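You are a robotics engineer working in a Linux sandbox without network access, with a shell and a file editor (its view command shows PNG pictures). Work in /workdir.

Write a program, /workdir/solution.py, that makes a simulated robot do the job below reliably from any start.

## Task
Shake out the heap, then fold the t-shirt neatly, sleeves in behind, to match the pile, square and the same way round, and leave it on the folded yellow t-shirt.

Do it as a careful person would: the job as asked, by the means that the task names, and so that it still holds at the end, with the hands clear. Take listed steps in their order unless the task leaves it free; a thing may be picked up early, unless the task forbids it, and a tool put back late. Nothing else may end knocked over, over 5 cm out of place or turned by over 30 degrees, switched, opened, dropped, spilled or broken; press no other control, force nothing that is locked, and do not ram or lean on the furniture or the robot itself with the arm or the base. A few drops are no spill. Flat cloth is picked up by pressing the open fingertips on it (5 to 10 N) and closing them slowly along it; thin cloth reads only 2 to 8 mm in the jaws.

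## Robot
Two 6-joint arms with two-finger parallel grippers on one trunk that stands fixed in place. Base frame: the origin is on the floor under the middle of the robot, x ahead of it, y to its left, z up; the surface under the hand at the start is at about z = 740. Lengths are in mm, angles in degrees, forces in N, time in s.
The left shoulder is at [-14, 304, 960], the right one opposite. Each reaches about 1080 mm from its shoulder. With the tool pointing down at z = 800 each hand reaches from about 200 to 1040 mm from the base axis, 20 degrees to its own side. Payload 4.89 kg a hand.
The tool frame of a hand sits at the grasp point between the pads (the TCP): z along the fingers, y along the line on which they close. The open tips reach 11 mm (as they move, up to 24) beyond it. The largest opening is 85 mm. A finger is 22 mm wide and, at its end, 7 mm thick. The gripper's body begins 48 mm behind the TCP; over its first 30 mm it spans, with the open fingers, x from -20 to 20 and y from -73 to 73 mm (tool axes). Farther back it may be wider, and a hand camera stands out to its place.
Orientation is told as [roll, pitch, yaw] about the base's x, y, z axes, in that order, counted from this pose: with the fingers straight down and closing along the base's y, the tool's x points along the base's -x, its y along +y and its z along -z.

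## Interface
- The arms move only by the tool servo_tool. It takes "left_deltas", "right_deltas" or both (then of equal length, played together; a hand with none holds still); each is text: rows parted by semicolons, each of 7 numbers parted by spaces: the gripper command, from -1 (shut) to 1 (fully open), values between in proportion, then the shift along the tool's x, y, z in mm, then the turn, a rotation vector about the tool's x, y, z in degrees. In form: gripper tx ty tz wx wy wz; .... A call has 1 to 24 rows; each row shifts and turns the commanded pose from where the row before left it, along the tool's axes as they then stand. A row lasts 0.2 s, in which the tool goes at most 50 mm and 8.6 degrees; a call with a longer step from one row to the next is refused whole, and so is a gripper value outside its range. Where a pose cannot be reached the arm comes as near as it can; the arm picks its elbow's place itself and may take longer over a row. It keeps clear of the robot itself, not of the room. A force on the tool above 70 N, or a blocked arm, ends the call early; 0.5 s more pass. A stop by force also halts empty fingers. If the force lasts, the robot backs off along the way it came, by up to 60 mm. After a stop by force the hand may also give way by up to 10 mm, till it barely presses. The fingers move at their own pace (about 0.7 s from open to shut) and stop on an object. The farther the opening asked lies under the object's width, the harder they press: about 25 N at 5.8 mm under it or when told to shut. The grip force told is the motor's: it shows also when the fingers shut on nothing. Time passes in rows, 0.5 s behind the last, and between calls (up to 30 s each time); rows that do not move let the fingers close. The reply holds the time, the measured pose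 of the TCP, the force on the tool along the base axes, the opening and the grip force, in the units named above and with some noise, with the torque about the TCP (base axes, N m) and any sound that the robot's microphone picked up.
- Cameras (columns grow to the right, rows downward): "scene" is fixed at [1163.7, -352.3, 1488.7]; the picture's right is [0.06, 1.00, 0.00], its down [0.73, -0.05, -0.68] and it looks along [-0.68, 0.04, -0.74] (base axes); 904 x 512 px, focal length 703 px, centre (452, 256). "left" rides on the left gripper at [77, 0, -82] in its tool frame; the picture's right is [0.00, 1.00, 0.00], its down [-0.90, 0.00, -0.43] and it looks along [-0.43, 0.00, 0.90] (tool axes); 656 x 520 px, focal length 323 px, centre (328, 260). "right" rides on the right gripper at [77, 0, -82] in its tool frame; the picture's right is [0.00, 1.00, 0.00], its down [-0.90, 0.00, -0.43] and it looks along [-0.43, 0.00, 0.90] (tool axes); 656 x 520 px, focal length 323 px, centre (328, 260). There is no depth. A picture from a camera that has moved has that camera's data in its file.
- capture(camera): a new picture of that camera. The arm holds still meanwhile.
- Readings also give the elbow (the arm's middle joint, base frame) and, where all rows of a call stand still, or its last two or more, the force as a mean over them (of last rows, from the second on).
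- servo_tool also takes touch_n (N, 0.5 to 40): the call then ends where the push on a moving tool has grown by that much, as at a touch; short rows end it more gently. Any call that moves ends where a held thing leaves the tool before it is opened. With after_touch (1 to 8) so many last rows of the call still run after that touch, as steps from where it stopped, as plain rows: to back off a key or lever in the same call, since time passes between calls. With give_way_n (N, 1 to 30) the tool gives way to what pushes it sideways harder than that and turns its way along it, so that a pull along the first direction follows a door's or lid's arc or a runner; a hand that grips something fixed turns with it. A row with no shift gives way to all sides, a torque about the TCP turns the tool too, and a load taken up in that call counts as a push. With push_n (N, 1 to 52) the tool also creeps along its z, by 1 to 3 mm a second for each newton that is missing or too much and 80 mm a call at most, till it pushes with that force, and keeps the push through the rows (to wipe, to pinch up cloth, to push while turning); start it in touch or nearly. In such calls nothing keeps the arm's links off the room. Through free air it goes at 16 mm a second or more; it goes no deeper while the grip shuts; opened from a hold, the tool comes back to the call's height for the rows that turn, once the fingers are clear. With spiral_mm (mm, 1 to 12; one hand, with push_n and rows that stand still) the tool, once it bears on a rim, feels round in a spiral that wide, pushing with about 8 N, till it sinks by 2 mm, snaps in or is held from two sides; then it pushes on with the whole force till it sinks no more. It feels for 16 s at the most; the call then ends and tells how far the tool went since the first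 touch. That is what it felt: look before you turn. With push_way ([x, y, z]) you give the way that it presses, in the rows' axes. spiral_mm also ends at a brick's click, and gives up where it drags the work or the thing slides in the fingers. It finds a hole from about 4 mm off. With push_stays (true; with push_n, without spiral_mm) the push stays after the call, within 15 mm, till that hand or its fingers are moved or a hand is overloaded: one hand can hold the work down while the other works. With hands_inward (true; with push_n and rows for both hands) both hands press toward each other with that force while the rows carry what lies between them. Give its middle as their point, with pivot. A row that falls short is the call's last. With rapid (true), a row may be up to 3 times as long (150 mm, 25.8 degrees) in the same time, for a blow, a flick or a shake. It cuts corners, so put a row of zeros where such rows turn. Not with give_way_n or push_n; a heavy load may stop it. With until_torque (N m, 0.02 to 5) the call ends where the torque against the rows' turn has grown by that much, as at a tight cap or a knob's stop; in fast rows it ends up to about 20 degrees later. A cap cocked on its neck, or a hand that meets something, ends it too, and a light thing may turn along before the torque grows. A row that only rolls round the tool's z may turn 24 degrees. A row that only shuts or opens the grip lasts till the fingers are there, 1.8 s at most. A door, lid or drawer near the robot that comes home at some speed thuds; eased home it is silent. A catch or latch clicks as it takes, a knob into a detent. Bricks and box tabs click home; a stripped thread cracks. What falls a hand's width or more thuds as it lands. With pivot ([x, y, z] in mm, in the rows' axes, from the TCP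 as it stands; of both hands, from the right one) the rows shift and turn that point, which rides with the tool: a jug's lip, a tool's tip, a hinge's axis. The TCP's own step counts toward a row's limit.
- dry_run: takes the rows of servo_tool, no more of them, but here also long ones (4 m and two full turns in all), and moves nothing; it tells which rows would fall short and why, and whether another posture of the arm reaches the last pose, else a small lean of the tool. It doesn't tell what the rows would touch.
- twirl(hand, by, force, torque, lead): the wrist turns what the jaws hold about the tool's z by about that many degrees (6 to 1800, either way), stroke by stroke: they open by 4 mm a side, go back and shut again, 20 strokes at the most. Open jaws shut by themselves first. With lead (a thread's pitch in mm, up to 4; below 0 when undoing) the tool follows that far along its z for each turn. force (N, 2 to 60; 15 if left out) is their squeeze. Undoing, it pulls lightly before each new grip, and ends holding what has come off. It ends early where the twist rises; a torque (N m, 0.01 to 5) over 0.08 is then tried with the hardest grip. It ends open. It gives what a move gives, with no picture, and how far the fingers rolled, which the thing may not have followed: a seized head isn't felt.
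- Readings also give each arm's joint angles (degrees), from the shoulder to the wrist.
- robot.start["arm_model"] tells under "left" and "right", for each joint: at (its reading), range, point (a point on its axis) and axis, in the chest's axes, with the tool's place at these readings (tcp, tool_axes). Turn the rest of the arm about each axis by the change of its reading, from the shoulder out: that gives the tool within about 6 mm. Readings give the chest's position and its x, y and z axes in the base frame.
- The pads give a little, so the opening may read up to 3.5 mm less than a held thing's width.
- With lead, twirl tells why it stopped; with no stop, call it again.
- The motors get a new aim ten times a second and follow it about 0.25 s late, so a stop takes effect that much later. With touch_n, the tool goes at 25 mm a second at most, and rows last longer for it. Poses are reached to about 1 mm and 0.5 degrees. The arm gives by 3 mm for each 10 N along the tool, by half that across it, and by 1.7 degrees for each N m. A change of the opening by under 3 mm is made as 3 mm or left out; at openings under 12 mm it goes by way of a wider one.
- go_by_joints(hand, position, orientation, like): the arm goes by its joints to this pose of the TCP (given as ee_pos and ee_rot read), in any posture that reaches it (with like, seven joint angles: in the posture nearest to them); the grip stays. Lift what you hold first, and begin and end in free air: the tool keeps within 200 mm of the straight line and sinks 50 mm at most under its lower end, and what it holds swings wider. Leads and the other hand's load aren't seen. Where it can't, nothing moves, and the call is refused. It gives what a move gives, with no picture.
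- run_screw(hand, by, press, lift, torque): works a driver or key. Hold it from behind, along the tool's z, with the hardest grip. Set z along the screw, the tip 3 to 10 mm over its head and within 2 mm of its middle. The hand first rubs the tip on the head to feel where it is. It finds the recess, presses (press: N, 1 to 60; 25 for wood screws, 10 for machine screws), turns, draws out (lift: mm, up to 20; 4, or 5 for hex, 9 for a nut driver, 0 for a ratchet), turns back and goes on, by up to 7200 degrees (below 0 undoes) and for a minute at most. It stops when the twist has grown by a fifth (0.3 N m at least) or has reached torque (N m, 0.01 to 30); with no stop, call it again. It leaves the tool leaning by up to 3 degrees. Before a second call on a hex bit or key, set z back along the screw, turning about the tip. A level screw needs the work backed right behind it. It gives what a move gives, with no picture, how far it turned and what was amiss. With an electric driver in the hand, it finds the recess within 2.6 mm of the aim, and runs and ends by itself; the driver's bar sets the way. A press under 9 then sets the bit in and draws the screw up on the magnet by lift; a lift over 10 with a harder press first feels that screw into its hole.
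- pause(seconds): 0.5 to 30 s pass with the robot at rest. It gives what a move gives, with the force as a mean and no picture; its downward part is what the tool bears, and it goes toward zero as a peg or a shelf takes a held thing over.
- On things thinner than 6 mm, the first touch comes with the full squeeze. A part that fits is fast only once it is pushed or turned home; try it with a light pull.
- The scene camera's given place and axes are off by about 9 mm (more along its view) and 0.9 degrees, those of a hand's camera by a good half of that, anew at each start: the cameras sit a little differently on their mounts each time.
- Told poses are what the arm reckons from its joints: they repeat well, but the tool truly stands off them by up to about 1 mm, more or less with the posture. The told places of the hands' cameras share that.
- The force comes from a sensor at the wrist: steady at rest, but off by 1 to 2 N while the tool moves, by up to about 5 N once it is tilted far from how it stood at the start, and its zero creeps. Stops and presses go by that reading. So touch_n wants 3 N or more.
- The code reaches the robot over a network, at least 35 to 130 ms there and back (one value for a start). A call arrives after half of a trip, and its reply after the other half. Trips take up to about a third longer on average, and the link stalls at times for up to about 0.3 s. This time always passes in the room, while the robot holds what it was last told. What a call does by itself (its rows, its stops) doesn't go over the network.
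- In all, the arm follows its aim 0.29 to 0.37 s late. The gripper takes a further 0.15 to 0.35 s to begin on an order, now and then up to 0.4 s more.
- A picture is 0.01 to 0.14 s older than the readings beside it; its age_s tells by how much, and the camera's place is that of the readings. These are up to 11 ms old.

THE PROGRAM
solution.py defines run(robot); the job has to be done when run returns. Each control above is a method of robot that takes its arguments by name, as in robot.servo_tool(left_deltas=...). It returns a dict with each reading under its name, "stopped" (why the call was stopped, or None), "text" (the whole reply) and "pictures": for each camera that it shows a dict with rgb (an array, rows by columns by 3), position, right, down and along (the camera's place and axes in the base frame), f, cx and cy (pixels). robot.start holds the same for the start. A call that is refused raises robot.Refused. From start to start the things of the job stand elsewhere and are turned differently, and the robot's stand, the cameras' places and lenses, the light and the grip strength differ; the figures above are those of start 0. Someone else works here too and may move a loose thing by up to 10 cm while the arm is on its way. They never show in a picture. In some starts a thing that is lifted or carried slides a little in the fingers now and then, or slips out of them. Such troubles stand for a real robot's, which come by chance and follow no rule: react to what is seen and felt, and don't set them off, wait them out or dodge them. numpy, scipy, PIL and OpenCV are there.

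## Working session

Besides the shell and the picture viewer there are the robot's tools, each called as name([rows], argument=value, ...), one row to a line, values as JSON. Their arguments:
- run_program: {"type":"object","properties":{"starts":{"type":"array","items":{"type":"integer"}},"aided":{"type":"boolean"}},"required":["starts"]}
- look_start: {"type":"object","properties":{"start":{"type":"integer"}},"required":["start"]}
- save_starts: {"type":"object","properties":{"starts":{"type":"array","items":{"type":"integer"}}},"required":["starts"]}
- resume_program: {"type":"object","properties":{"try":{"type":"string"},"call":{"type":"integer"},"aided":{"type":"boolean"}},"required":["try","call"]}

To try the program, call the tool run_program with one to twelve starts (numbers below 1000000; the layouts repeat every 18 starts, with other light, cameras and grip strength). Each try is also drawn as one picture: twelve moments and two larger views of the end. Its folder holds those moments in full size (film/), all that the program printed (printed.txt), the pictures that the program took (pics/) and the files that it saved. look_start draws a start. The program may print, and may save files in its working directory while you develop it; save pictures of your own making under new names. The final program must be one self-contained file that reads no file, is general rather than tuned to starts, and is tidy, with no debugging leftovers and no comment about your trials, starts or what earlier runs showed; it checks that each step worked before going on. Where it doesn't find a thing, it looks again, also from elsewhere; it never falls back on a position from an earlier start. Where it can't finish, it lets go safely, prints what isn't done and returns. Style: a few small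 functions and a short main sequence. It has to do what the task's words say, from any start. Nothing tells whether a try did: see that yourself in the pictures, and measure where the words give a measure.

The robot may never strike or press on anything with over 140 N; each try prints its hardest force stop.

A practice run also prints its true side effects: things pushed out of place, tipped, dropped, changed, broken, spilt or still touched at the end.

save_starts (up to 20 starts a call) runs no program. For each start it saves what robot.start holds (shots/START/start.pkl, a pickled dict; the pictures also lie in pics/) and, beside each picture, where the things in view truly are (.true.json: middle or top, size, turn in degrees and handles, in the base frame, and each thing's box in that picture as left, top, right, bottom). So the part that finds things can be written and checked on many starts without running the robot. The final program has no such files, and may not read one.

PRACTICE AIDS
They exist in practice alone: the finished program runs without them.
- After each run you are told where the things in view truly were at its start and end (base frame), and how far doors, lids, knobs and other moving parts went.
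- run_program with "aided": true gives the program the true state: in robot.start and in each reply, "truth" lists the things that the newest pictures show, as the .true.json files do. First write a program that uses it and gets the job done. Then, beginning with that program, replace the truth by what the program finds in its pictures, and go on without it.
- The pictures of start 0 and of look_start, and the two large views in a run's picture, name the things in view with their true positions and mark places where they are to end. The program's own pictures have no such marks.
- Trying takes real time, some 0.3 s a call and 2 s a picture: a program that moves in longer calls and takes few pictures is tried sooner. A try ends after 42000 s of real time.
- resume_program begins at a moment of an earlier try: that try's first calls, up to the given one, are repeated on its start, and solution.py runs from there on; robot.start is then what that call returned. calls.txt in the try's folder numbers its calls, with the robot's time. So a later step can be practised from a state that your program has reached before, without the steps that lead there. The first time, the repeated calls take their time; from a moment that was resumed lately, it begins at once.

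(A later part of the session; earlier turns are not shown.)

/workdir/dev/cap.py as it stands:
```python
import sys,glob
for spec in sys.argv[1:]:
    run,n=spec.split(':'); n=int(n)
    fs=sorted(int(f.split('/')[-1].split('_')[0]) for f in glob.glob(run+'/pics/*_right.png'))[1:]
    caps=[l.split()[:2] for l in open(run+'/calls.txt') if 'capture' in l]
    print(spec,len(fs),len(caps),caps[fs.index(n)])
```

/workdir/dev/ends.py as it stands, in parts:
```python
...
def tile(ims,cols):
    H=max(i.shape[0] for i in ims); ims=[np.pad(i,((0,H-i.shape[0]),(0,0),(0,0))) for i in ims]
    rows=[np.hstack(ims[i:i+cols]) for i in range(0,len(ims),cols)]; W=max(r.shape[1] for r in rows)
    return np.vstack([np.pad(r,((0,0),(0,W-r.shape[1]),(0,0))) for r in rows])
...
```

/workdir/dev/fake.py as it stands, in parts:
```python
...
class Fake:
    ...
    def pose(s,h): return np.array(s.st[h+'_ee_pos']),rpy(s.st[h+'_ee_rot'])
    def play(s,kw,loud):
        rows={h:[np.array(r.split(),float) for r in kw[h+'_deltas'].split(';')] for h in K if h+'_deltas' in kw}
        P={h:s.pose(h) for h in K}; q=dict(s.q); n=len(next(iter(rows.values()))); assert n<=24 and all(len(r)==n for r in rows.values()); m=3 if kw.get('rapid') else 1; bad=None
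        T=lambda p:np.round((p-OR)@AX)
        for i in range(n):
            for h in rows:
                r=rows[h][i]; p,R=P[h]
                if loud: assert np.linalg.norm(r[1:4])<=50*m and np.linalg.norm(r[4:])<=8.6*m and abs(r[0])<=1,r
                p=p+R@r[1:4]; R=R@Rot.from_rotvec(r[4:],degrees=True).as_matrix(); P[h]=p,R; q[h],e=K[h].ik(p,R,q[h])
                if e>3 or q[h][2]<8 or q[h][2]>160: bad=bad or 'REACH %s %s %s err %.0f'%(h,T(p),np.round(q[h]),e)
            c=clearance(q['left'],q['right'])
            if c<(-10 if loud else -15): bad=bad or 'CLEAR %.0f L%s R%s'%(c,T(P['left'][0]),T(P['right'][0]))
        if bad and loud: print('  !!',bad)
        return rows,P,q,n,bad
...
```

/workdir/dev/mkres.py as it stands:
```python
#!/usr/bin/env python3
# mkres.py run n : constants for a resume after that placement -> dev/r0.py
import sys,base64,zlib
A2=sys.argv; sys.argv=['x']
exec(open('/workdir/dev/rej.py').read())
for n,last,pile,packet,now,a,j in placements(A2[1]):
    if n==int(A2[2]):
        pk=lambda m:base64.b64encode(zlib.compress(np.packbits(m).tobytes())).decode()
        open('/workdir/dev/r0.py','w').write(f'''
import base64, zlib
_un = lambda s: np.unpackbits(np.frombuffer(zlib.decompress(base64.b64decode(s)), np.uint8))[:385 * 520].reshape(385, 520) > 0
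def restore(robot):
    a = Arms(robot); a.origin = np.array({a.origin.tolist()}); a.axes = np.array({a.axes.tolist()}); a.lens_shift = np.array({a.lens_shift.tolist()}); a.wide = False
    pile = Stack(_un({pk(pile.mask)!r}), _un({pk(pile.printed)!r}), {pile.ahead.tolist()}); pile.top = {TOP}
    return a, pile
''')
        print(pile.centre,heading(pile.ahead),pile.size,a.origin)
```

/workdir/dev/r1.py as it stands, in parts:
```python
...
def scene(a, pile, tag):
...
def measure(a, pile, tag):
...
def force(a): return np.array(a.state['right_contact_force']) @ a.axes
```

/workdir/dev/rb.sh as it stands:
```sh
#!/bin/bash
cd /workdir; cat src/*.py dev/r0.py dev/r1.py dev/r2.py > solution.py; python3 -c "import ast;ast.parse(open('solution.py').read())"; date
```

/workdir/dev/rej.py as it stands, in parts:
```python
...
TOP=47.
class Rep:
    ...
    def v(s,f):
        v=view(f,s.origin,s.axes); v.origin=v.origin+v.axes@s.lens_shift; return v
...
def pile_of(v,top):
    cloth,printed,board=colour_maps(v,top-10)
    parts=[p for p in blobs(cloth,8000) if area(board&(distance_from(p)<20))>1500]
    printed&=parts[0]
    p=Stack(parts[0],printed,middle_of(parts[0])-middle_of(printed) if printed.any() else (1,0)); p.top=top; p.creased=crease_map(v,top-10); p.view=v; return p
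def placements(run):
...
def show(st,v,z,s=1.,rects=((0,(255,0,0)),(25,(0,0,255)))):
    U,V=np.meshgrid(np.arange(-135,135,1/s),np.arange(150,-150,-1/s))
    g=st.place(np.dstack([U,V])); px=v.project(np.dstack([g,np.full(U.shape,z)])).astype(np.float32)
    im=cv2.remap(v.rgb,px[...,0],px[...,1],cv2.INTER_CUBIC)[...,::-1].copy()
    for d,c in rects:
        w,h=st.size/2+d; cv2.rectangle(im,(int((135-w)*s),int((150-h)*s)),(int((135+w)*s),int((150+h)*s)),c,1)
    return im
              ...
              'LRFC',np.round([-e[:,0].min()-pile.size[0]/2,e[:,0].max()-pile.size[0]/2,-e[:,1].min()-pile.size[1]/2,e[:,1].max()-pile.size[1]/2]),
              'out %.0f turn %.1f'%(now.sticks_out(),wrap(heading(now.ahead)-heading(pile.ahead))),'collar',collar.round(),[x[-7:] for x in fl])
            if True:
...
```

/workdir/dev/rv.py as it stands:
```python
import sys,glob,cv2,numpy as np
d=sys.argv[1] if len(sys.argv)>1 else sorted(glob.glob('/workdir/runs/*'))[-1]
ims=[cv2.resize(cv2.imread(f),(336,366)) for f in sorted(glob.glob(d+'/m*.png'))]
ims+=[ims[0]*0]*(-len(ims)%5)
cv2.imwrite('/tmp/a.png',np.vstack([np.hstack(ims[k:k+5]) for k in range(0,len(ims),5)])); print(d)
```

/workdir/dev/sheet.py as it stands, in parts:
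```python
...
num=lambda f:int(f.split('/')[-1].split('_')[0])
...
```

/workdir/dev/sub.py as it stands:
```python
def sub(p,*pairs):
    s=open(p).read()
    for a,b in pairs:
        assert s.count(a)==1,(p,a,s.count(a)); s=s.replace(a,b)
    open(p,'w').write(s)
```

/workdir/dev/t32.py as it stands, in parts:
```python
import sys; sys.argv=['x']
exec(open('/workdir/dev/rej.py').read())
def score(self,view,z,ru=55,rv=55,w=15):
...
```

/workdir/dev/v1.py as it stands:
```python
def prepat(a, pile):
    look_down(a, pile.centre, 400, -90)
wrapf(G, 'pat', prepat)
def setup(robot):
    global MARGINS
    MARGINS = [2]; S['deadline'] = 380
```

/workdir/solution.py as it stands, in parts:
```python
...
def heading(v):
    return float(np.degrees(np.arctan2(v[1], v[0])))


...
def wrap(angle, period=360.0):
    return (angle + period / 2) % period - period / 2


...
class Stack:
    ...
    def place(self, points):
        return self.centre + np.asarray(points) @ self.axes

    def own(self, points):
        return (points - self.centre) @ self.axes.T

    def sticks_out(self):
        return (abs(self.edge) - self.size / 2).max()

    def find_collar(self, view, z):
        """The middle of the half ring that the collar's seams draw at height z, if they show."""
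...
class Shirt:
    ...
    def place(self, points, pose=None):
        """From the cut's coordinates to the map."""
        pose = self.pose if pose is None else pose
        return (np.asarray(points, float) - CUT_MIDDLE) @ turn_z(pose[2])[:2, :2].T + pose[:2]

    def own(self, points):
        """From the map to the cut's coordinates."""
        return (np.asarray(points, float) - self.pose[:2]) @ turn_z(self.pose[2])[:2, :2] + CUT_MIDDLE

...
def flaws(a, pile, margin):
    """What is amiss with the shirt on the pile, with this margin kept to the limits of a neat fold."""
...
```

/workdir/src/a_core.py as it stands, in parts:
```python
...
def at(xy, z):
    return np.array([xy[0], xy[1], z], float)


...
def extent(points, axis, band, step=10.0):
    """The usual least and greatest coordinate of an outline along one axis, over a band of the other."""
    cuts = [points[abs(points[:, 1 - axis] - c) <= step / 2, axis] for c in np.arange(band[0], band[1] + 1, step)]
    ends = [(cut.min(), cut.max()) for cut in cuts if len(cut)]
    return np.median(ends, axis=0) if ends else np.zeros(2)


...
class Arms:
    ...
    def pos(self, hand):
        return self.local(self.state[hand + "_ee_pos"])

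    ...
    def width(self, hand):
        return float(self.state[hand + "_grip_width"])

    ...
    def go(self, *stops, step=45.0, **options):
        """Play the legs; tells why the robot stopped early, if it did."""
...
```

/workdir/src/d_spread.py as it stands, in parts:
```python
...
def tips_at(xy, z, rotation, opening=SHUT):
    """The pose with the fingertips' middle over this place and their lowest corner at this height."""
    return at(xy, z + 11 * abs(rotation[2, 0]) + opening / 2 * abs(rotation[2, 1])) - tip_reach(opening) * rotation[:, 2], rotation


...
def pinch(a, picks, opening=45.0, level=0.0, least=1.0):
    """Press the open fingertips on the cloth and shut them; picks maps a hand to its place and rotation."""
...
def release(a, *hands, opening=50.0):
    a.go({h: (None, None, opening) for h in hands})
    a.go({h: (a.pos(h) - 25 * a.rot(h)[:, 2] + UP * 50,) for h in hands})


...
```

```bash
cd /workdir; cp solution.py /tmp/solution042.py; cp -r src /tmp/src042; cat runs/042_start*/printed.txt; cat > dev/fin.py <<'EOF'
import sys; A4=sys.argv; sys.argv=['x']
exec(open('/workdir/dev/rej.py').read())
ims=[]
for run in A4[2:]:
    for n,last,pile,packet,first,a,j in placements(run):
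        k=[num(f) for f in a.fs].index(n); second=pile_of(a.v(a.fs[k+1]),TOP+18)
        for tag,now in (('laid',first),('END ' if k+2==len(a.fs) else 'then',second)):
            see_pile=lambda *x:now
            fl=flaws(None,pile,0); e=pile.own(now.place(now.edge))
            collar=now.find_collar(now.view,TOP+8); collar=pile.own(pile.centre if collar is None else collar)-(0,pile.size[1]/2)
            print(run[-2:],'%4d'%n,tag,'tug' if num(a.fs[k+1])-n>16 else '   ','more',(np.ptp(now.edge,axis=0)-np.ptp(pile.edge,axis=0)).round(),
              'LRFC',np.round([-e[:,0].min()-pile.size[0]/2,e[:,0].max()-pile.size[0]/2,-e[:,1].min()-pile.size[1]/2,e[:,1].max()-pile.size[1]/2]),
              'out %.0f turn %.1f'%(now.sticks_out(),wrap(heading(now.ahead)-heading(pile.ahead))),'collar',collar.round(),[x[-7:] for x in fl])
            im=show(pile,now.view,TOP+8,1.1); cv2.putText(im,'%s %s %s'%(run[-2:],tag,[x[-7:] for x in fl]),(3,14),0,.45,(0,0,0),1); ims.append(im)
cv2.imwrite(A4[1],tile(ims,6))
EOF
python3 dev/fin.py /tmp/a.png runs/042_start*
```

```text
60  215 laid     more [14. 11.] LRFC [18.  1.  4. 12.] out 10 turn 3.6 collar [-10.   2.] []
60  215 END      more [14. 13.] LRFC [18.  2.  5. 13.] out 10 turn 3.6 collar [-10.   0.] []
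61  288 laid     more [10. 14.] LRFC [12.  4.  8. 15.] out 3 turn 4.5 collar [-20.  -5.] []
61  288 END      more [10. 15.] LRFC [11.  5.  9. 16.] out 4 turn 4.9 collar [-16.  -2.] []
62  271 laid     more [18. 18.] LRFC [12. 11.  8. 13.] out 9 turn 0.8 collar [-20.  -2.] []
62  271 END      more [19. 19.] LRFC [13. 11. 10. 13.] out 8 turn 1.3 collar [-16.  -1.] []
63  271 laid     more [12. 11.] LRFC [ 2. 15.  4.  3.] out 5 turn -2.5 collar [16. -5.] []
63  271 END      more [13. 12.] LRFC [ 2. 16.  4.  5.] out 6 turn -2.7 collar [16. -5.] []
64  323 laid     more [11. 20.] LRFC [ 3. 12.  7. 12.] out 7 turn -1.3 collar [-6. 15.] ['f place']
64  323 END      more [13. 20.] LRFC [ 5. 11.  7. 13.] out 7 turn -0.7 collar [-5. 13.] []
65  247 laid     more [18. 15.] LRFC [ 4. 17.  6.  8.] out 9 turn -1.9 collar [12.  1.] []
65  247 END      more [19. 15.] LRFC [ 4. 18.  6.  8.] out 9 turn -2.1 collar [12. -0.] []
66  566 laid tug more [22. 24.] LRFC [11. 15. 10. 14.] out 9 turn -0.8 collar [5. 4.] []
66  566 then tug more [20. 25.] LRFC [13. 11.  9. 18.] out 7 turn -0.0 collar [2. 5.] ['o large']
66  794 laid     more [13. 11.] LRFC [15.  2.  4.  9.] out 5 turn 0.5 collar [ 3. -4.] []
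66  794 END      more [14. 10.] LRFC [15.  3.  4. 10.] out 4 turn 0.9 collar [ 2. -4.] []
67  205 laid tug more [10. 11.] LRFC [16. -2.  3. 12.] out 7 turn 4.0 collar [-22.   2.] []
67  205 END  tug more [ 9. 12.] LRFC [14.  0.  4. 11.] out 5 turn 2.7 collar [-22.   0.] []
68  251 laid     more [18. 11.] LRFC [14.  9. -2. 11.] out 12 turn -1.8 collar [-2.  2.] []
68  251 END      more [19. 15.] LRFC [14. 10. -2. 14.] out 12 turn -2.3 collar [-5.  1.] []
69  207 laid tug more [21. 19.] LRFC [-3. 27.  3.  8.] out 9 turn -6.5 collar [-0. -3.] ['he pile']
69  207 END  tug more [18. 21.] LRFC [-2. 22.  5. 12.] out 8 turn -5.3 collar [-2. -7.] []
70  241 laid     more [12. 18.] LRFC [ 2. 14.  1. 15.] out 8 turn -2.4 collar [-2.  0.] []
70  241 END      more [13. 16.] LRFC [ 2. 14.  1. 13.] out 8 turn -2.1 collar [-3. -0.] []
71  207 laid     more [15. 16.] LRFC [ 5. 15.  6.  7.] out 10 turn -2.3 collar [-5. -1.] []
71  207 END      more [18. 18.] LRFC [ 6. 16.  7.  8.] out 11 turn -2.0 collar [-5. -3.] []
```

View /tmp/a.png

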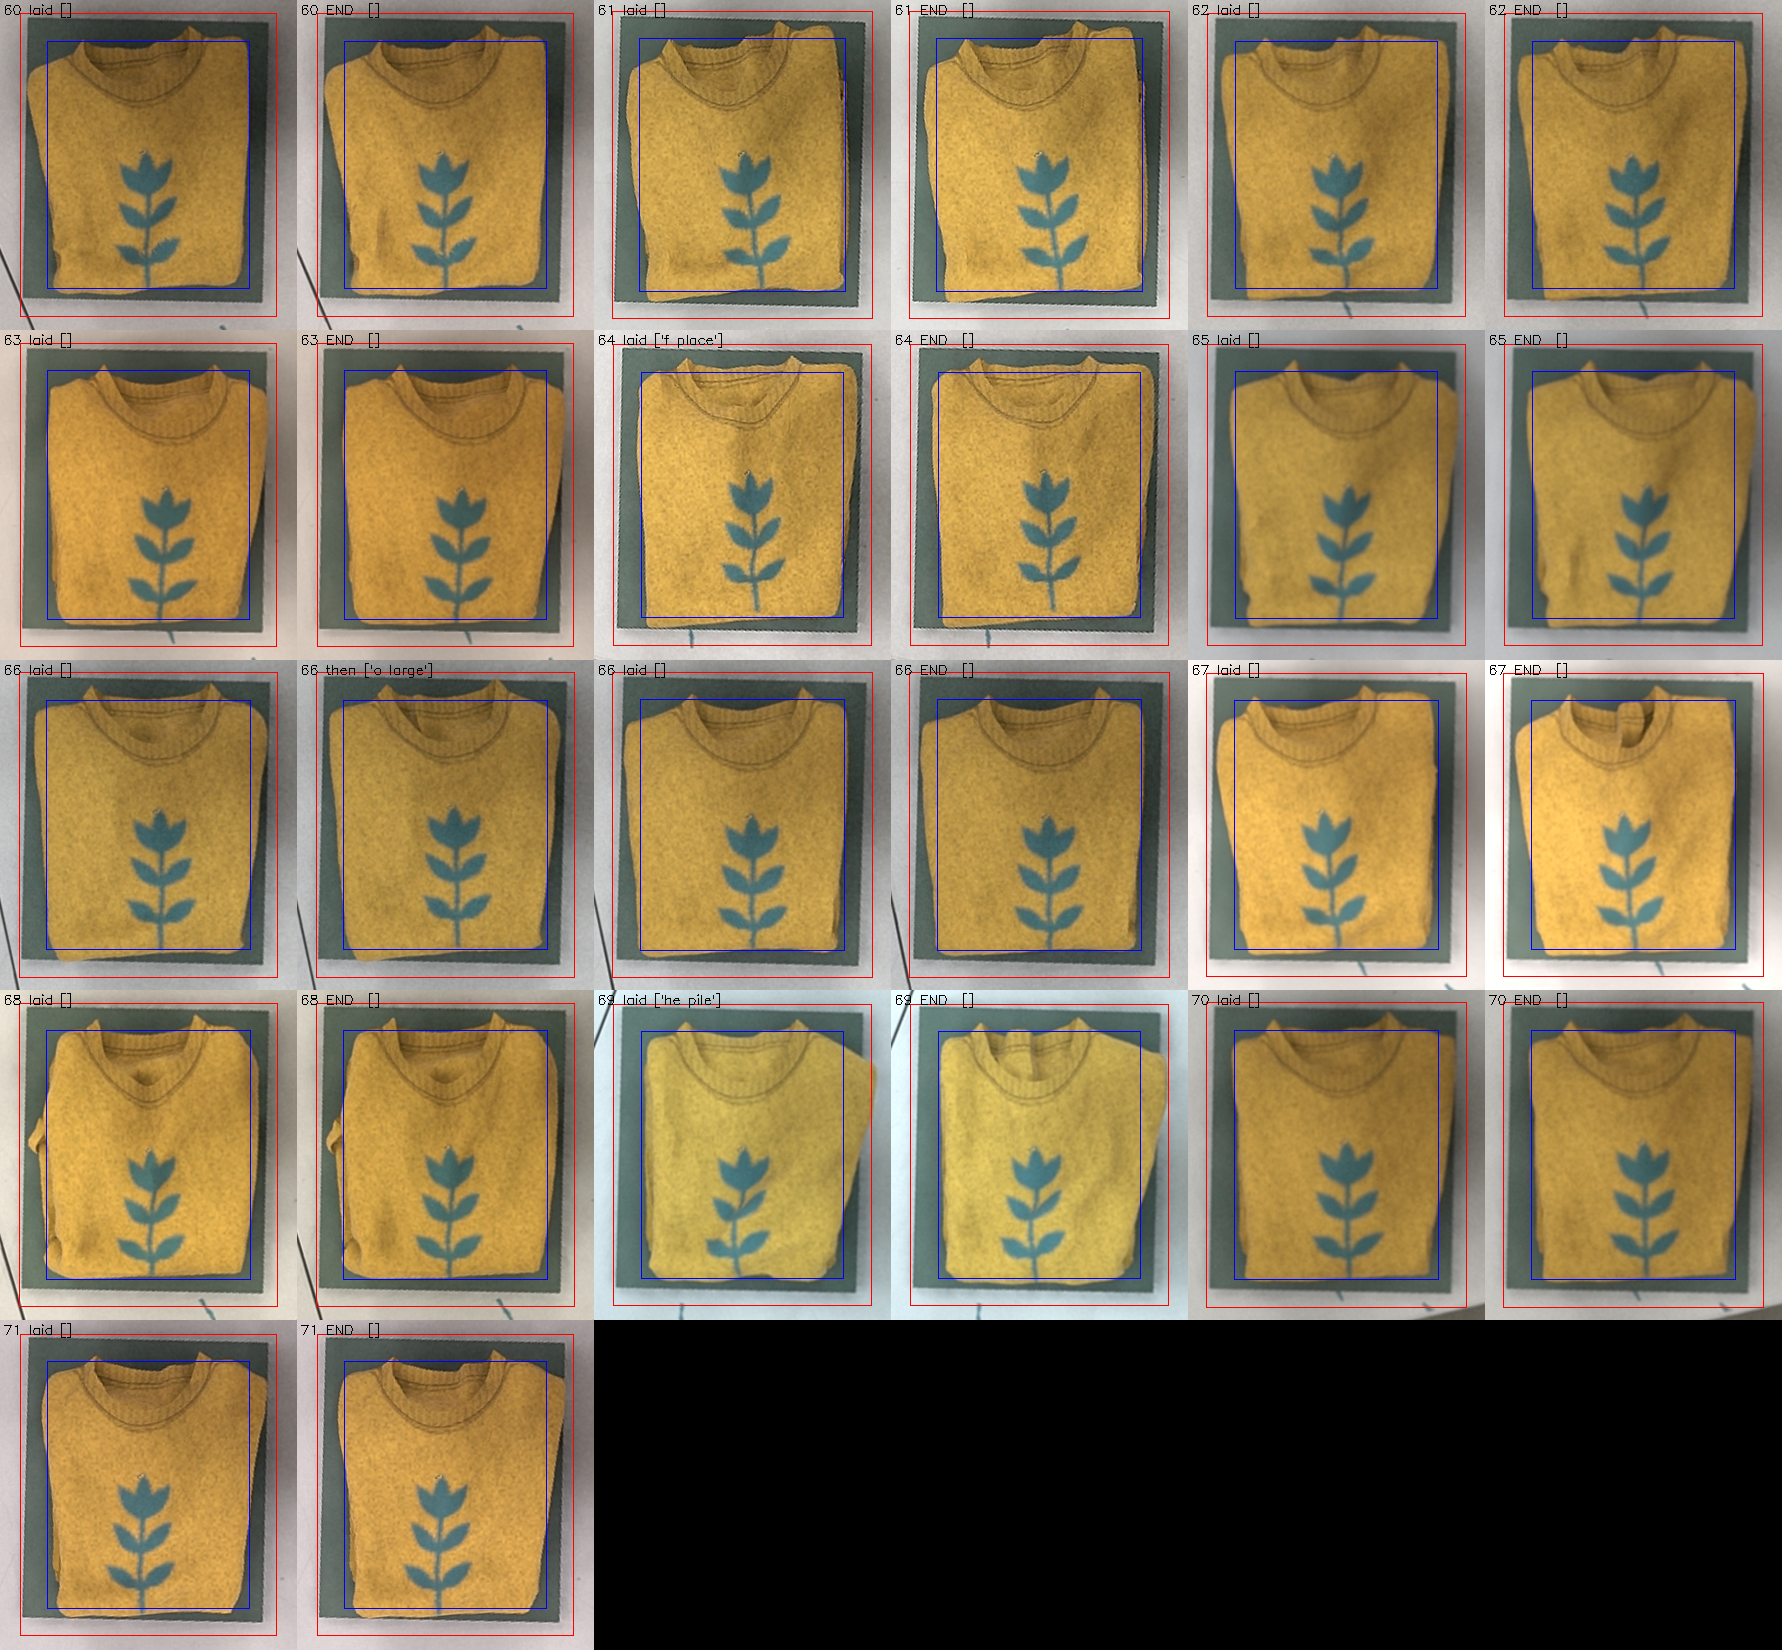

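```bash
cd /workdir; python3 dev/cap.py runs/042_start67:205 runs/042_start69:207; ls runs/042_start67/film; python3 dev/mkres.py runs/042_start67 205; python3 - <<'EOF'
import cv2,numpy as np
ims=[cv2.imread('/workdir/runs/042_start%d/film.png'%s) for s in (67,69,68)]
print(ims[0].shape); h=ims[0].shape[0]
cv2.imwrite('/tmp/a.png',np.vstack([i[int(h*.55):] for i in ims]))
EOF
```

```text
runs/042_start67:205 28 28 ['172', '313.2']
runs/042_start69:207 28 28 ['172', '325.6']
00_0s.png
01_20s.png
02_48s.png
03_70s.png
04_87s.png
05_110s.png
06_141s.png
07_171s.png
08_202s.png
09_239s.png
10_300s.png
11_349s.png
[188.35224758 394.78130919] -9.160032598533732 [185.60127137 226.30433479] [ 413.6698341  -412.22836834  740.        ]
(1000, 1280, 3)
```

View /tmp/a.png

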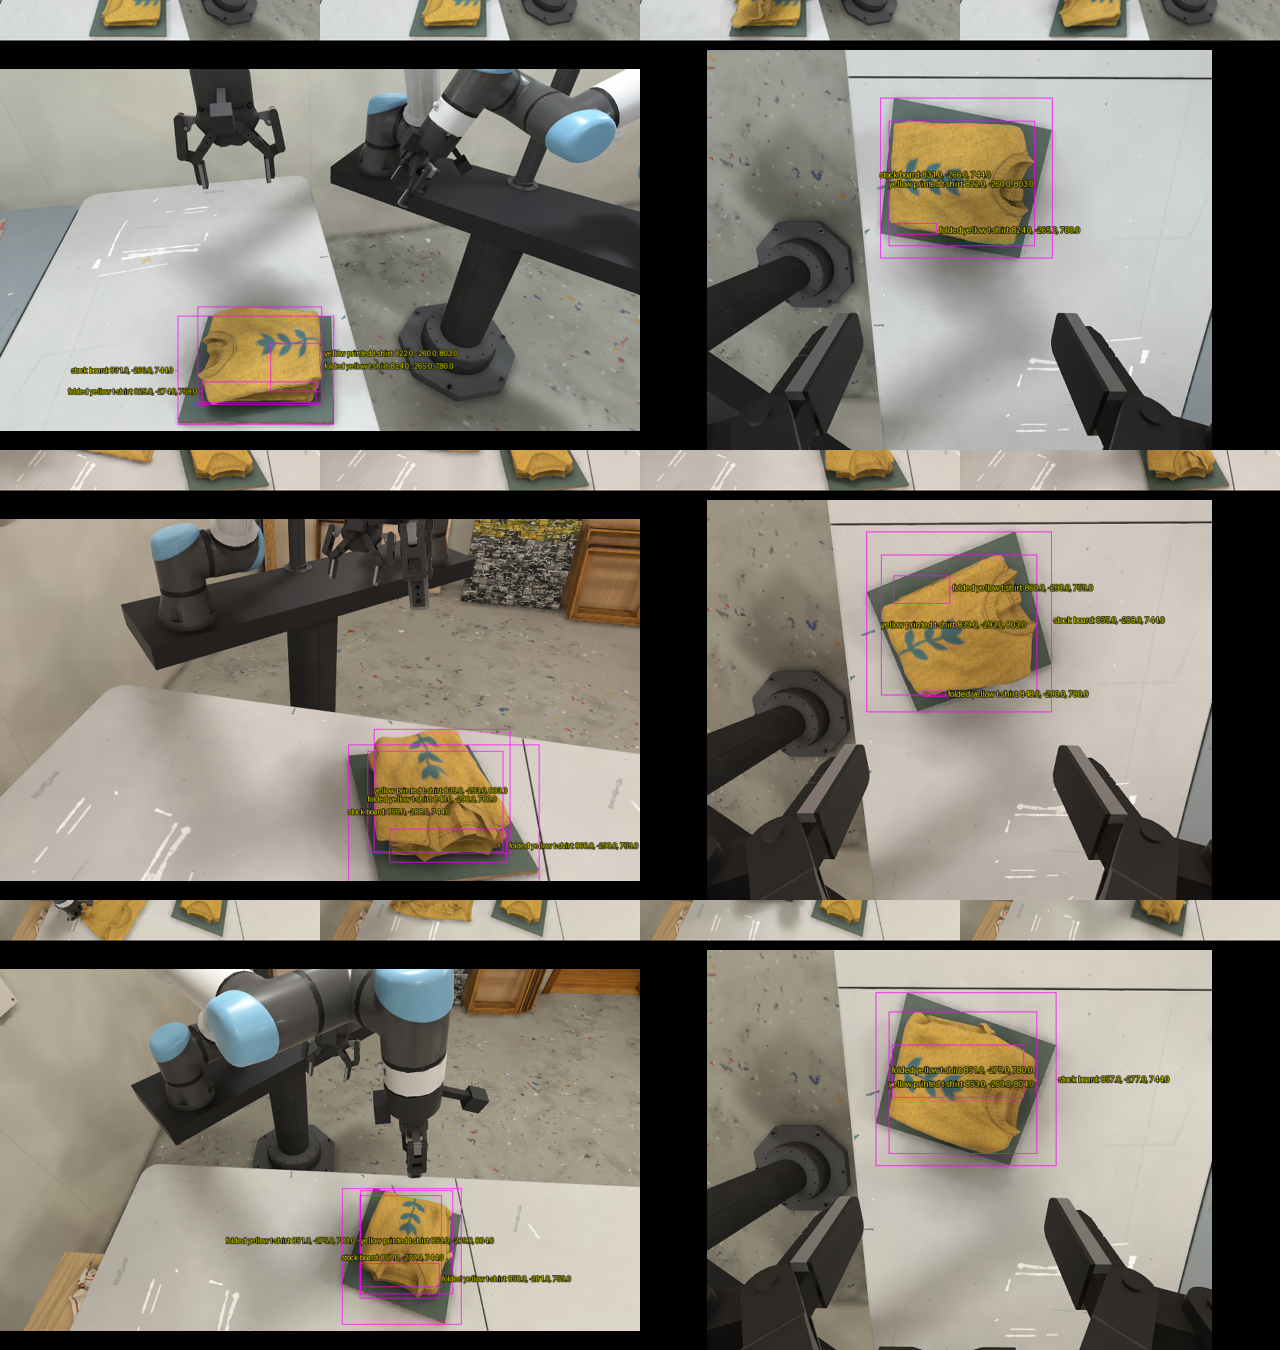

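```bash
cd /workdir; cat > dev/r2.py <<'EOF'
def relay(a, pile, now, tag, by, lift, deep, aside=0):
    u, v = pile.own(now.collar); e = pile.own(now.place(now.edge)); v = extent(e, 1, (u - 10, u + 10))[1] - deep; u += aside
    yaw = heading(pile.ahead); spot = pile.place((u, v))
    rotation = a.pose('right', at(spot, pile.top + 40 + lift), yaw)[1]
    pinch(a, {'right': (spot, rotation)}, 30, pile.top + 6, 0)
    print('pinch', u, v, 'lean', np.degrees(np.arccos(-rotation[2, 2])).round(), a.width('right'), force(a), a.pos('right'))
    def stop(du, dv, z): return {'right': tips_at(pile.place((u + du, v + dv)), pile.top + z, rotation)}
    print(a.go(stop(0, -4, lift), stop(by, -4, lift), step=15), force(a), a.width('right'))
    scene(a, pile, tag)
    a.go(stop(by, -1, 7), step=15); print(force(a))
    release(a, 'right', opening=46)
def run(robot):
    a, pile = restore(robot); pile.top = 50
    now = measure(a, pile, 'start'); scene(a, pile, 'start')
    relay(a, pile, now, 'lift', 20, 45, 32); now = measure(a, pile, 'relaid'); scene(a, pile, 'end')
EOF
dev/rb.sh; python3 dev/fake.py 1 | tail -2
```

```text
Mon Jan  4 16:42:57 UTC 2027
relaid     t=16 wall=1 more [-15. -17.] LRFC [ 19.  17. -28.  48.] out 1 turn 17.1 collar [   0. -113.] crease 0.0 W [-55 -31] [-67  95] [-81 100] [-95  86] [-106   77]
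      TRUE hem [[386, -34, -49], [393, 179, -49]] slv [[434, -17, -49], [342, 181, -49]] neck [[300, 63, -49]] corners [[419, -119, -49]] thick -30<string>:1190: RuntimeWarning: invalid value encountered in arccos
```

resume_program(try="042_start67", call=172, aided=true)

```text
start 67: the program ran to its end; ended at 332 s after 14 calls; force stops 0; side effects: none; picture: runs/043_start67/film.png
truly, at the start (base frame, mm): yellow pile top [831.0, -266.0, 791.0], turned -145.0 degrees; yellow printed t-shirt middle [602.0, -528.0, 770.0], its own corners (two of the hem, then the upper outer ends) [[547.0, -483.0, 742.0], [590.0, -518.0, 741.0], [556.0, -625.0, 741.0], [613.0, -432.0, 741.0]], the middle of its top edge [644.0, -608.0, 744.0], 20% lying open
truly, at the end (base frame, mm): yellow pile top [831.0, -266.0, 791.0], turned -145.0 degrees; yellow printed t-shirt middle [821.0, -261.0, 804.0], its own corners (two of the hem, then the upper outer ends) [[872.0, -321.0, 798.0], [824.0, -336.0, 808.0], [807.0, -319.0, 807.0], [851.0, -290.0, 802.0]], the middle of its top edge [897.0, -341.0, 802.0], 26% lying open; folded yellow t-shirt middle [824.0, -265.0, 780.0], turned -144.0 degrees; folded yellow t-shirt middle [829.0, -274.0, 759.0], turned -147.0 degrees; stock board middle [831.0, -266.0, 744.0], turned -145.0 degrees
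start      t=314 wall=1773 more [ 9. 10.] LRFC [15. -2.  2. 12.] out 8 turn 3.6 collar [-23.   2.] crease 0.0 W [-86  84] [-90  86] [-99  88] [-107   90] [-105   87]
      PILE [-4.   3.5] -145.0
      TRUE hem [[-4, 74, 10], [38, 57, 23]] slv [[43, 35, 16], [-8, 35, 11]] neck [[-21, 104, 2]] corners [[76, -104, 14], [81, 112, 12], [-103, 90, -2], [-73, -111, 16]] thick 41
solution.py:1190: RuntimeWarning: invalid value encountered in arccos
  print('pinch', u, v, 'lean', np.degrees(np.arccos(-rotation[2, 2])).round(), a.width('right'), force(a), a.pos('right'))
pinch -22.6790240902429 74.08097355236374 lean nan 2.4 [ 0.3 -0.6  3.4] [265.6 404.9  80.6]
None [ 0.3 -0.   0.3] 1.9
      PILE [-4.   3.5] -145.0
      TRUE hem [[-5, 73, 8], [36, 59, 21]] slv [[44, 35, 16], [-8, 35, 11]] neck [[-5, 101, 48]] corners [[77, -103, 15], [66, 118, 12], [-96, 85, 6], [-75, -110, 16]] thick 60
[-0.1  0.4  4. ]
relaid     t=332 wall=1920 more [11.  8.] LRFC [11.  4.  0. 10.] out 10 turn 1.4 collar [-13.   0.] crease 0.0 W [-87  83] [-88  86] [-93  89] [-100   96] [-104   94]
      PILE [-4.   3.5] -145.0
      TRUE hem [[-5, 72, 8], [43, 56, 18]] slv [[47, 32, 17], [-6, 35, 12]] neck [[-13, 103, 12]] corners [[77, -105, 14], [87, 110, 9], [-103, 87, 4], [-75, -110, 14]] thick 40
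```

```bash
cd /workdir; python3 dev/rv.py
```

```text
/workdir/runs/043_start67
```

View /tmp/a.png

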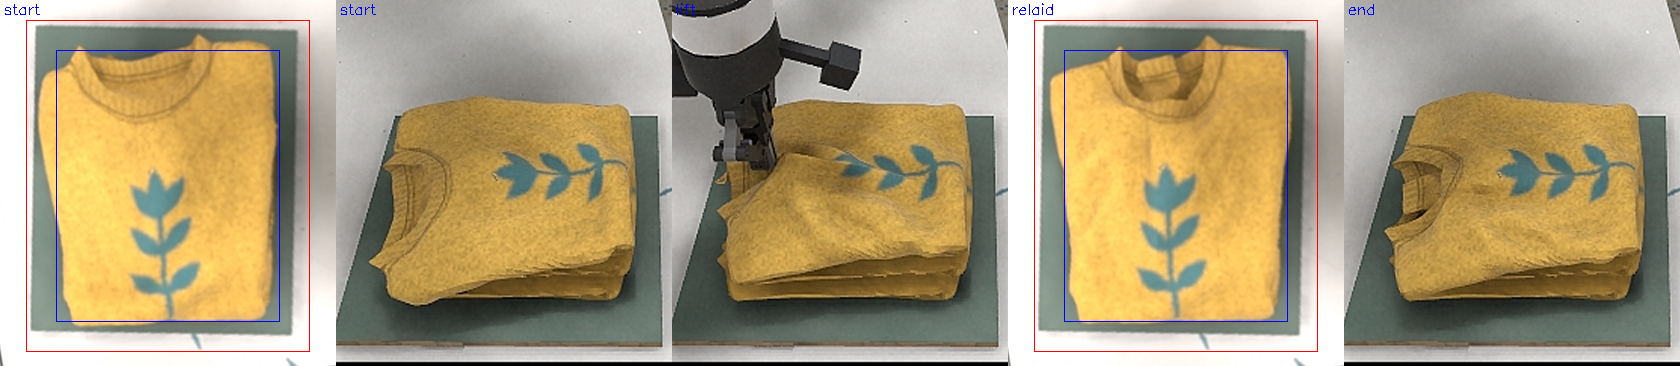

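```bash
cd /workdir; python3 - <<'EOF'
exec(open('dev/sub.py').read())
sub('dev/r2.py',("20, 45, 32)","22, 30, 30, -42)"),("; scene(a, pile, 'start')",""),("'lean', np.degrees(np.arccos(-rotation[2, 2])).round(), ",""))
EOF
dev/rb.sh
```

```text
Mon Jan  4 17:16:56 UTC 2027
```

resume_program(try="042_start67", call=172, aided=true)

```text
start 67: the program ran to its end; ended at 328 s after 13 calls; force stops 0; side effects: none; picture: runs/044_start67/film.png
truly, at the start (base frame, mm): yellow pile top [831.0, -266.0, 791.0], turned -145.0 degrees; yellow printed t-shirt middle [602.0, -528.0, 770.0], its own corners (two of the hem, then the upper outer ends) [[547.0, -483.0, 742.0], [590.0, -518.0, 741.0], [556.0, -625.0, 741.0], [613.0, -432.0, 741.0]], the middle of its top edge [644.0, -608.0, 744.0], 20% lying open
truly, at the end (base frame, mm): yellow pile top [831.0, -266.0, 791.0], turned -145.0 degrees; yellow printed t-shirt middle [823.0, -261.0, 804.0], its own corners (two of the hem, then the upper outer ends) [[865.0, -322.0, 800.0], [828.0, -334.0, 813.0], [810.0, -320.0, 806.0], [850.0, -290.0, 801.0]], the middle of its top edge [904.0, -336.0, 792.0], 27% lying open; folded yellow t-shirt middle [824.0, -265.0, 780.0], turned -144.0 degrees; folded yellow t-shirt middle [829.0, -274.0, 759.0], turned -147.0 degrees; stock board middle [831.0, -266.0, 744.0], turned -145.0 degrees
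start      t=314 wall=1 more [9. 8.] LRFC [15. -2.  2. 10.] out 8 turn 3.6 collar [-23.   1.] crease 0.0 W [-86  83] [-90  85] [-98  88] [-107   90] [-105   87]
pinch -64.57825662106492 76.08097355236374 1.9 [0.9 0.1 3.9] [272.6 444.8  79.9]
None [0.2 0.5 0.3] 1.9
      PILE [-4.   3.5] -145.0
      TRUE hem [[-6, 73, 9], [37, 58, 23]] slv [[44, 35, 16], [-8, 35, 11]] neck [[-29, 100, 2]] corners [[77, -103, 15], [73, 117, 15], [-92, 81, 21], [-75, -111, 14]] thick 47
[-0.  -0.3  4.7]
relaid     t=328 wall=85 more [5. 8.] LRFC [14. -3.  2. 10.] out 9 turn 2.8 collar [-20.   6.] crease 60.0 W [-88  84] [-89  85] [-95  89] [-99  89] [-106   87]
      PILE [-4.   3.5] -145.0
      TRUE hem [[1, 69, 10], [38, 57, 23]] slv [[45, 35, 16], [-5, 34, 11]] neck [[-22, 103, 2]] corners [[76, -104, 15], [78, 115, 13], [-105, 85, 0], [-75, -111, 12]] thick 41
```

```bash
cd /workdir; python3 dev/rv.py
```

```text
/workdir/runs/044_start67
```

View /tmp/a.png

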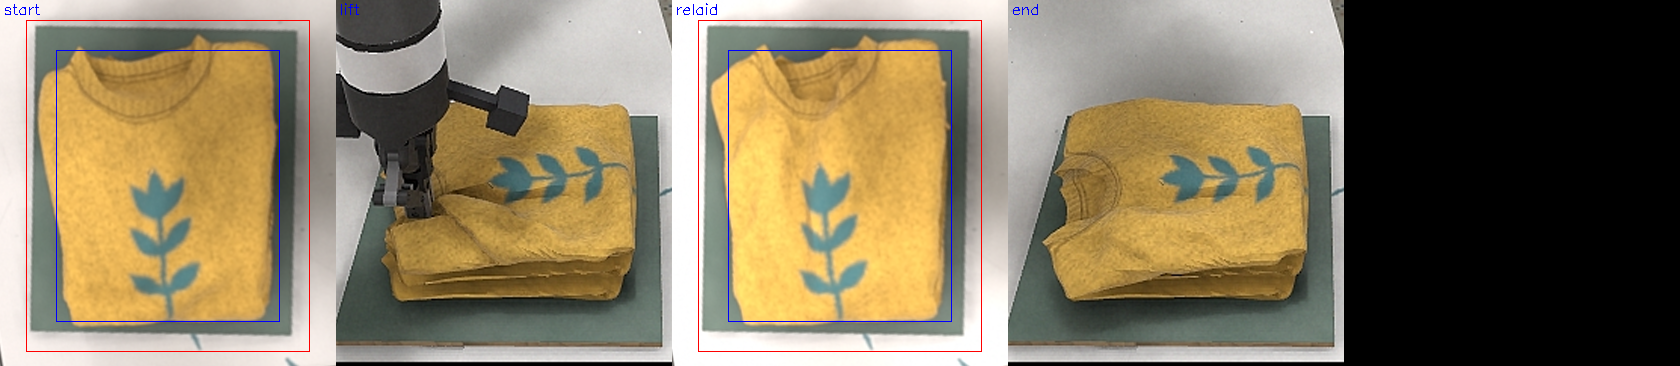

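```bash
cd /workdir; python3 - <<'EOF'
exec(open('dev/sub.py').read())
sub('dev/r2.py',("22, 30, 30, -42)","28, 45, 34)"),("rotation)}, 30, pile","rotation)}, 44, pile"),("opening=46","opening=56"))
EOF
dev/rb.sh
```

```text
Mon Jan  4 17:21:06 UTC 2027
```

resume_program(try="042_start67", call=172, aided=true)

```text
start 67: the program ran to its end; ended at 331 s after 13 calls; force stops 0; side effects: none; picture: runs/045_start67/film.png
truly, at the start (base frame, mm): yellow pile top [831.0, -266.0, 791.0], turned -145.0 degrees; yellow printed t-shirt middle [602.0, -528.0, 770.0], its own corners (two of the hem, then the upper outer ends) [[547.0, -483.0, 742.0], [590.0, -518.0, 741.0], [556.0, -625.0, 741.0], [613.0, -432.0, 741.0]], the middle of its top edge [644.0, -608.0, 744.0], 20% lying open
truly, at the end (base frame, mm): yellow pile top [831.0, -266.0, 791.0], turned -145.0 degrees; yellow printed t-shirt middle [819.0, -267.0, 806.0], its own corners (two of the hem, then the upper outer ends) [[871.0, -321.0, 800.0], [820.0, -339.0, 804.0], [801.0, -322.0, 807.0], [844.0, -297.0, 806.0]], the middle of its top edge [882.0, -354.0, 799.0], 25% lying open; folded yellow t-shirt middle [824.0, -265.0, 780.0], turned -144.0 degrees; folded yellow t-shirt middle [829.0, -274.0, 759.0], turned -147.0 degrees; stock board middle [831.0, -266.0, 744.0], turned -145.0 degrees
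start      t=314 wall=1 more [9. 8.] LRFC [15. -2.  2. 10.] out 8 turn 3.6 collar [-23.   1.] crease 0.0 W [-86  83] [-90  85] [-98  88] [-107   90] [-105   87]
pinch -22.578256621064927 72.08097355236374 4.5 [0.9 0.9 5.7] [263.8 406.2  80.9]
None [0.3 0.6 0. ] 4.5
      PILE [-4.   3.5] -145.0
      TRUE hem [[4, 68, 32], [37, 60, 17]] slv [[45, 36, 14], [-3, 34, 23]] neck [[-3, 97, 43]] corners [[77, -102, 16], [59, 121, 12], [-43, 95, 1], [-79, -97, 19]] thick 65
[-0.5  0.8  6.6]
relaid     t=331 wall=141 more [2. 8.] LRFC [-2.  7. -3. 11.] out 5 turn -2.8 collar [ 6. -8.] crease 152.0 W [-85  83] [-88  87] [-89  93] [-89  99] [-90  98]
      PILE [-4.   3.5] -145.0
      TRUE hem [[-4, 71, 10], [48, 56, 14]] slv [[53, 31, 17], [4, 36, 16]] neck [[6, 105, 9]] corners [[78, -104, 15], [92, 110, 7], [-66, 107, 2], [-79, -99, 17]] thick 44
```

```bash
cd /workdir; python3 dev/rv.py
```

```text
/workdir/runs/045_start67
```

View /tmp/a.png

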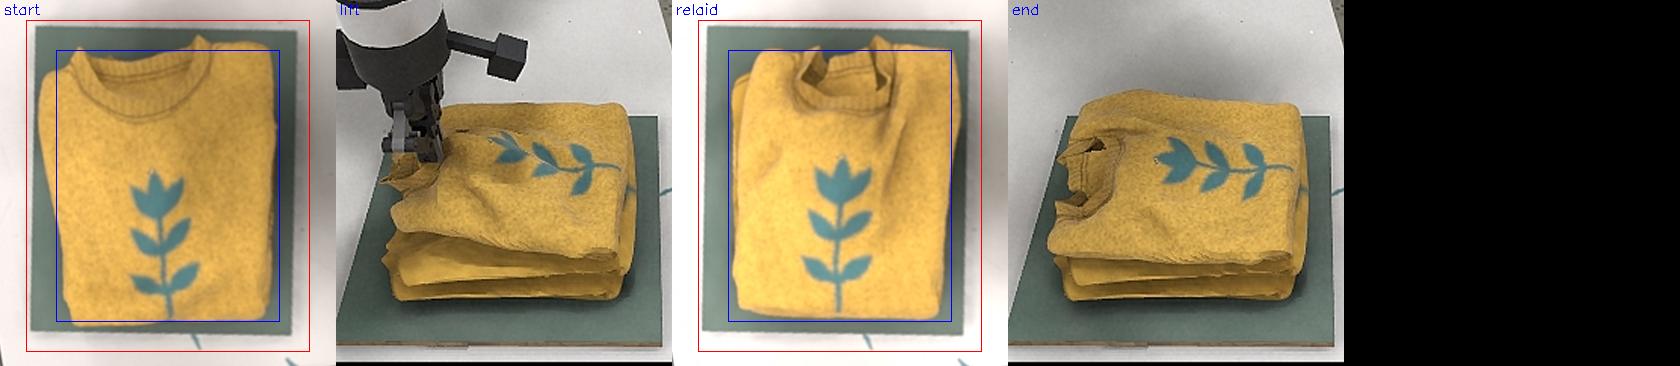

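```bash
cd /workdir; ls; ls src dev; cp /tmp/solution042.py /tmp/solution042.bak.py; diff -r src /tmp/src042 && echo same; wc -l src/* /tmp/solution042.py; cat dev/b.sh dev/rb.sh; cat dev/r2.py
```

```text
dev
pics
runs
shots
solution.py
src
start0
dev:
b.sh
big.py
c4.py
cap.py
chain.py
coll.npy
coll.py
core.py
core_old.py
crop.py
dbg.py
done.py
e1.py
e2.py
e3.py
ends.py
env.py
fake.py
fin.py
fit.py
fk2.py
folds.py
guard.py
hm.py
hook.py
keys.py
keys_out.py
kin.py
lib0.py
m.py
m0.png
m1.png
m2.png
mk.py
mkres.py
mont.py
p1.py
p2.py
p3.py
r0.py
r1.py
r2.py
r2_rake.py
rb.sh
rej.py
rows.py
rv.py
sc.py
sc2.py
seq.py
sheet.py
shirt.py
sub.py
sum.sh
t1.py
t10.py
t11.py
t12.py
t13.py
t14.py
t15.py
t16.py
t17.py
t18.py
t19.py
t2.py
t20.py
t21.py
t22.py
t23.py
t24.py
t25.py
t26.py
t27.py
t28.py
t29.py
t3.py
t30.py
t31.py
t32.py
t33.py
t4.py
t5.py
t6.py
t7.py
t8.py
t9.py
top.png
top.py
tr.py
v.png
v0.py
v1.py
v2.png
v2.py
v3.png
wid.sh
x0.py
x1.py
x2.py
x3.py
x4.py
x5.py

src:
a_core.py
b_shirt.py
c_look.py
d_spread.py
e_fold.py
same
   332 src/a_core.py
   135 src/b_shirt.py
   132 src/c_look.py
   236 src/d_spread.py
   308 src/e_fold.py
  1143 /tmp/solution042.py
  2286 total
#!/bin/bash
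cd /workdir; cat src/*.py "${@}" > solution.py
if [[ "$*" == *v1.py* ]]; then sed -i 's/raise Trouble("the sides are not/log("WOULD the sides are not/; s/raise Trouble("the fold does not/log("WOULD the fold does not/' solution.py; fi
python3 -c "import ast;ast.parse(open('solution.py').read())"; date
#!/bin/bash
cd /workdir; cat src/*.py dev/r0.py dev/r1.py dev/r2.py > solution.py; python3 -c "import ast;ast.parse(open('solution.py').read())"; date
def relay(a, pile, now, tag, by, lift, deep, aside=0):
    u, v = pile.own(now.collar); e = pile.own(now.place(now.edge)); v = extent(e, 1, (u - 10, u + 10))[1] - deep; u += aside
    yaw = heading(pile.ahead); spot = pile.place((u, v))
    rotation = a.pose('right', at(spot, pile.top + 40 + lift), yaw)[1]
    pinch(a, {'right': (spot, rotation)}, 44, pile.top + 6, 0)
    print('pinch', u, v, a.width('right'), force(a), a.pos('right'))
    def stop(du, dv, z): return {'right': tips_at(pile.place((u + du, v + dv)), pile.top + z, rotation)}
    print(a.go(stop(0, -4, lift), stop(by, -4, lift), step=15), force(a), a.width('right'))
    scene(a, pile, tag)
    a.go(stop(by, -1, 7), step=15); print(force(a))
    release(a, 'right', opening=56)
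def run(robot):
    a, pile = restore(robot); pile.top = 50
    now = measure(a, pile, 'start')
    relay(a, pile, now, 'lift', 28, 45, 34); now = measure(a, pile, 'relaid'); scene(a, pile, 'end')
```

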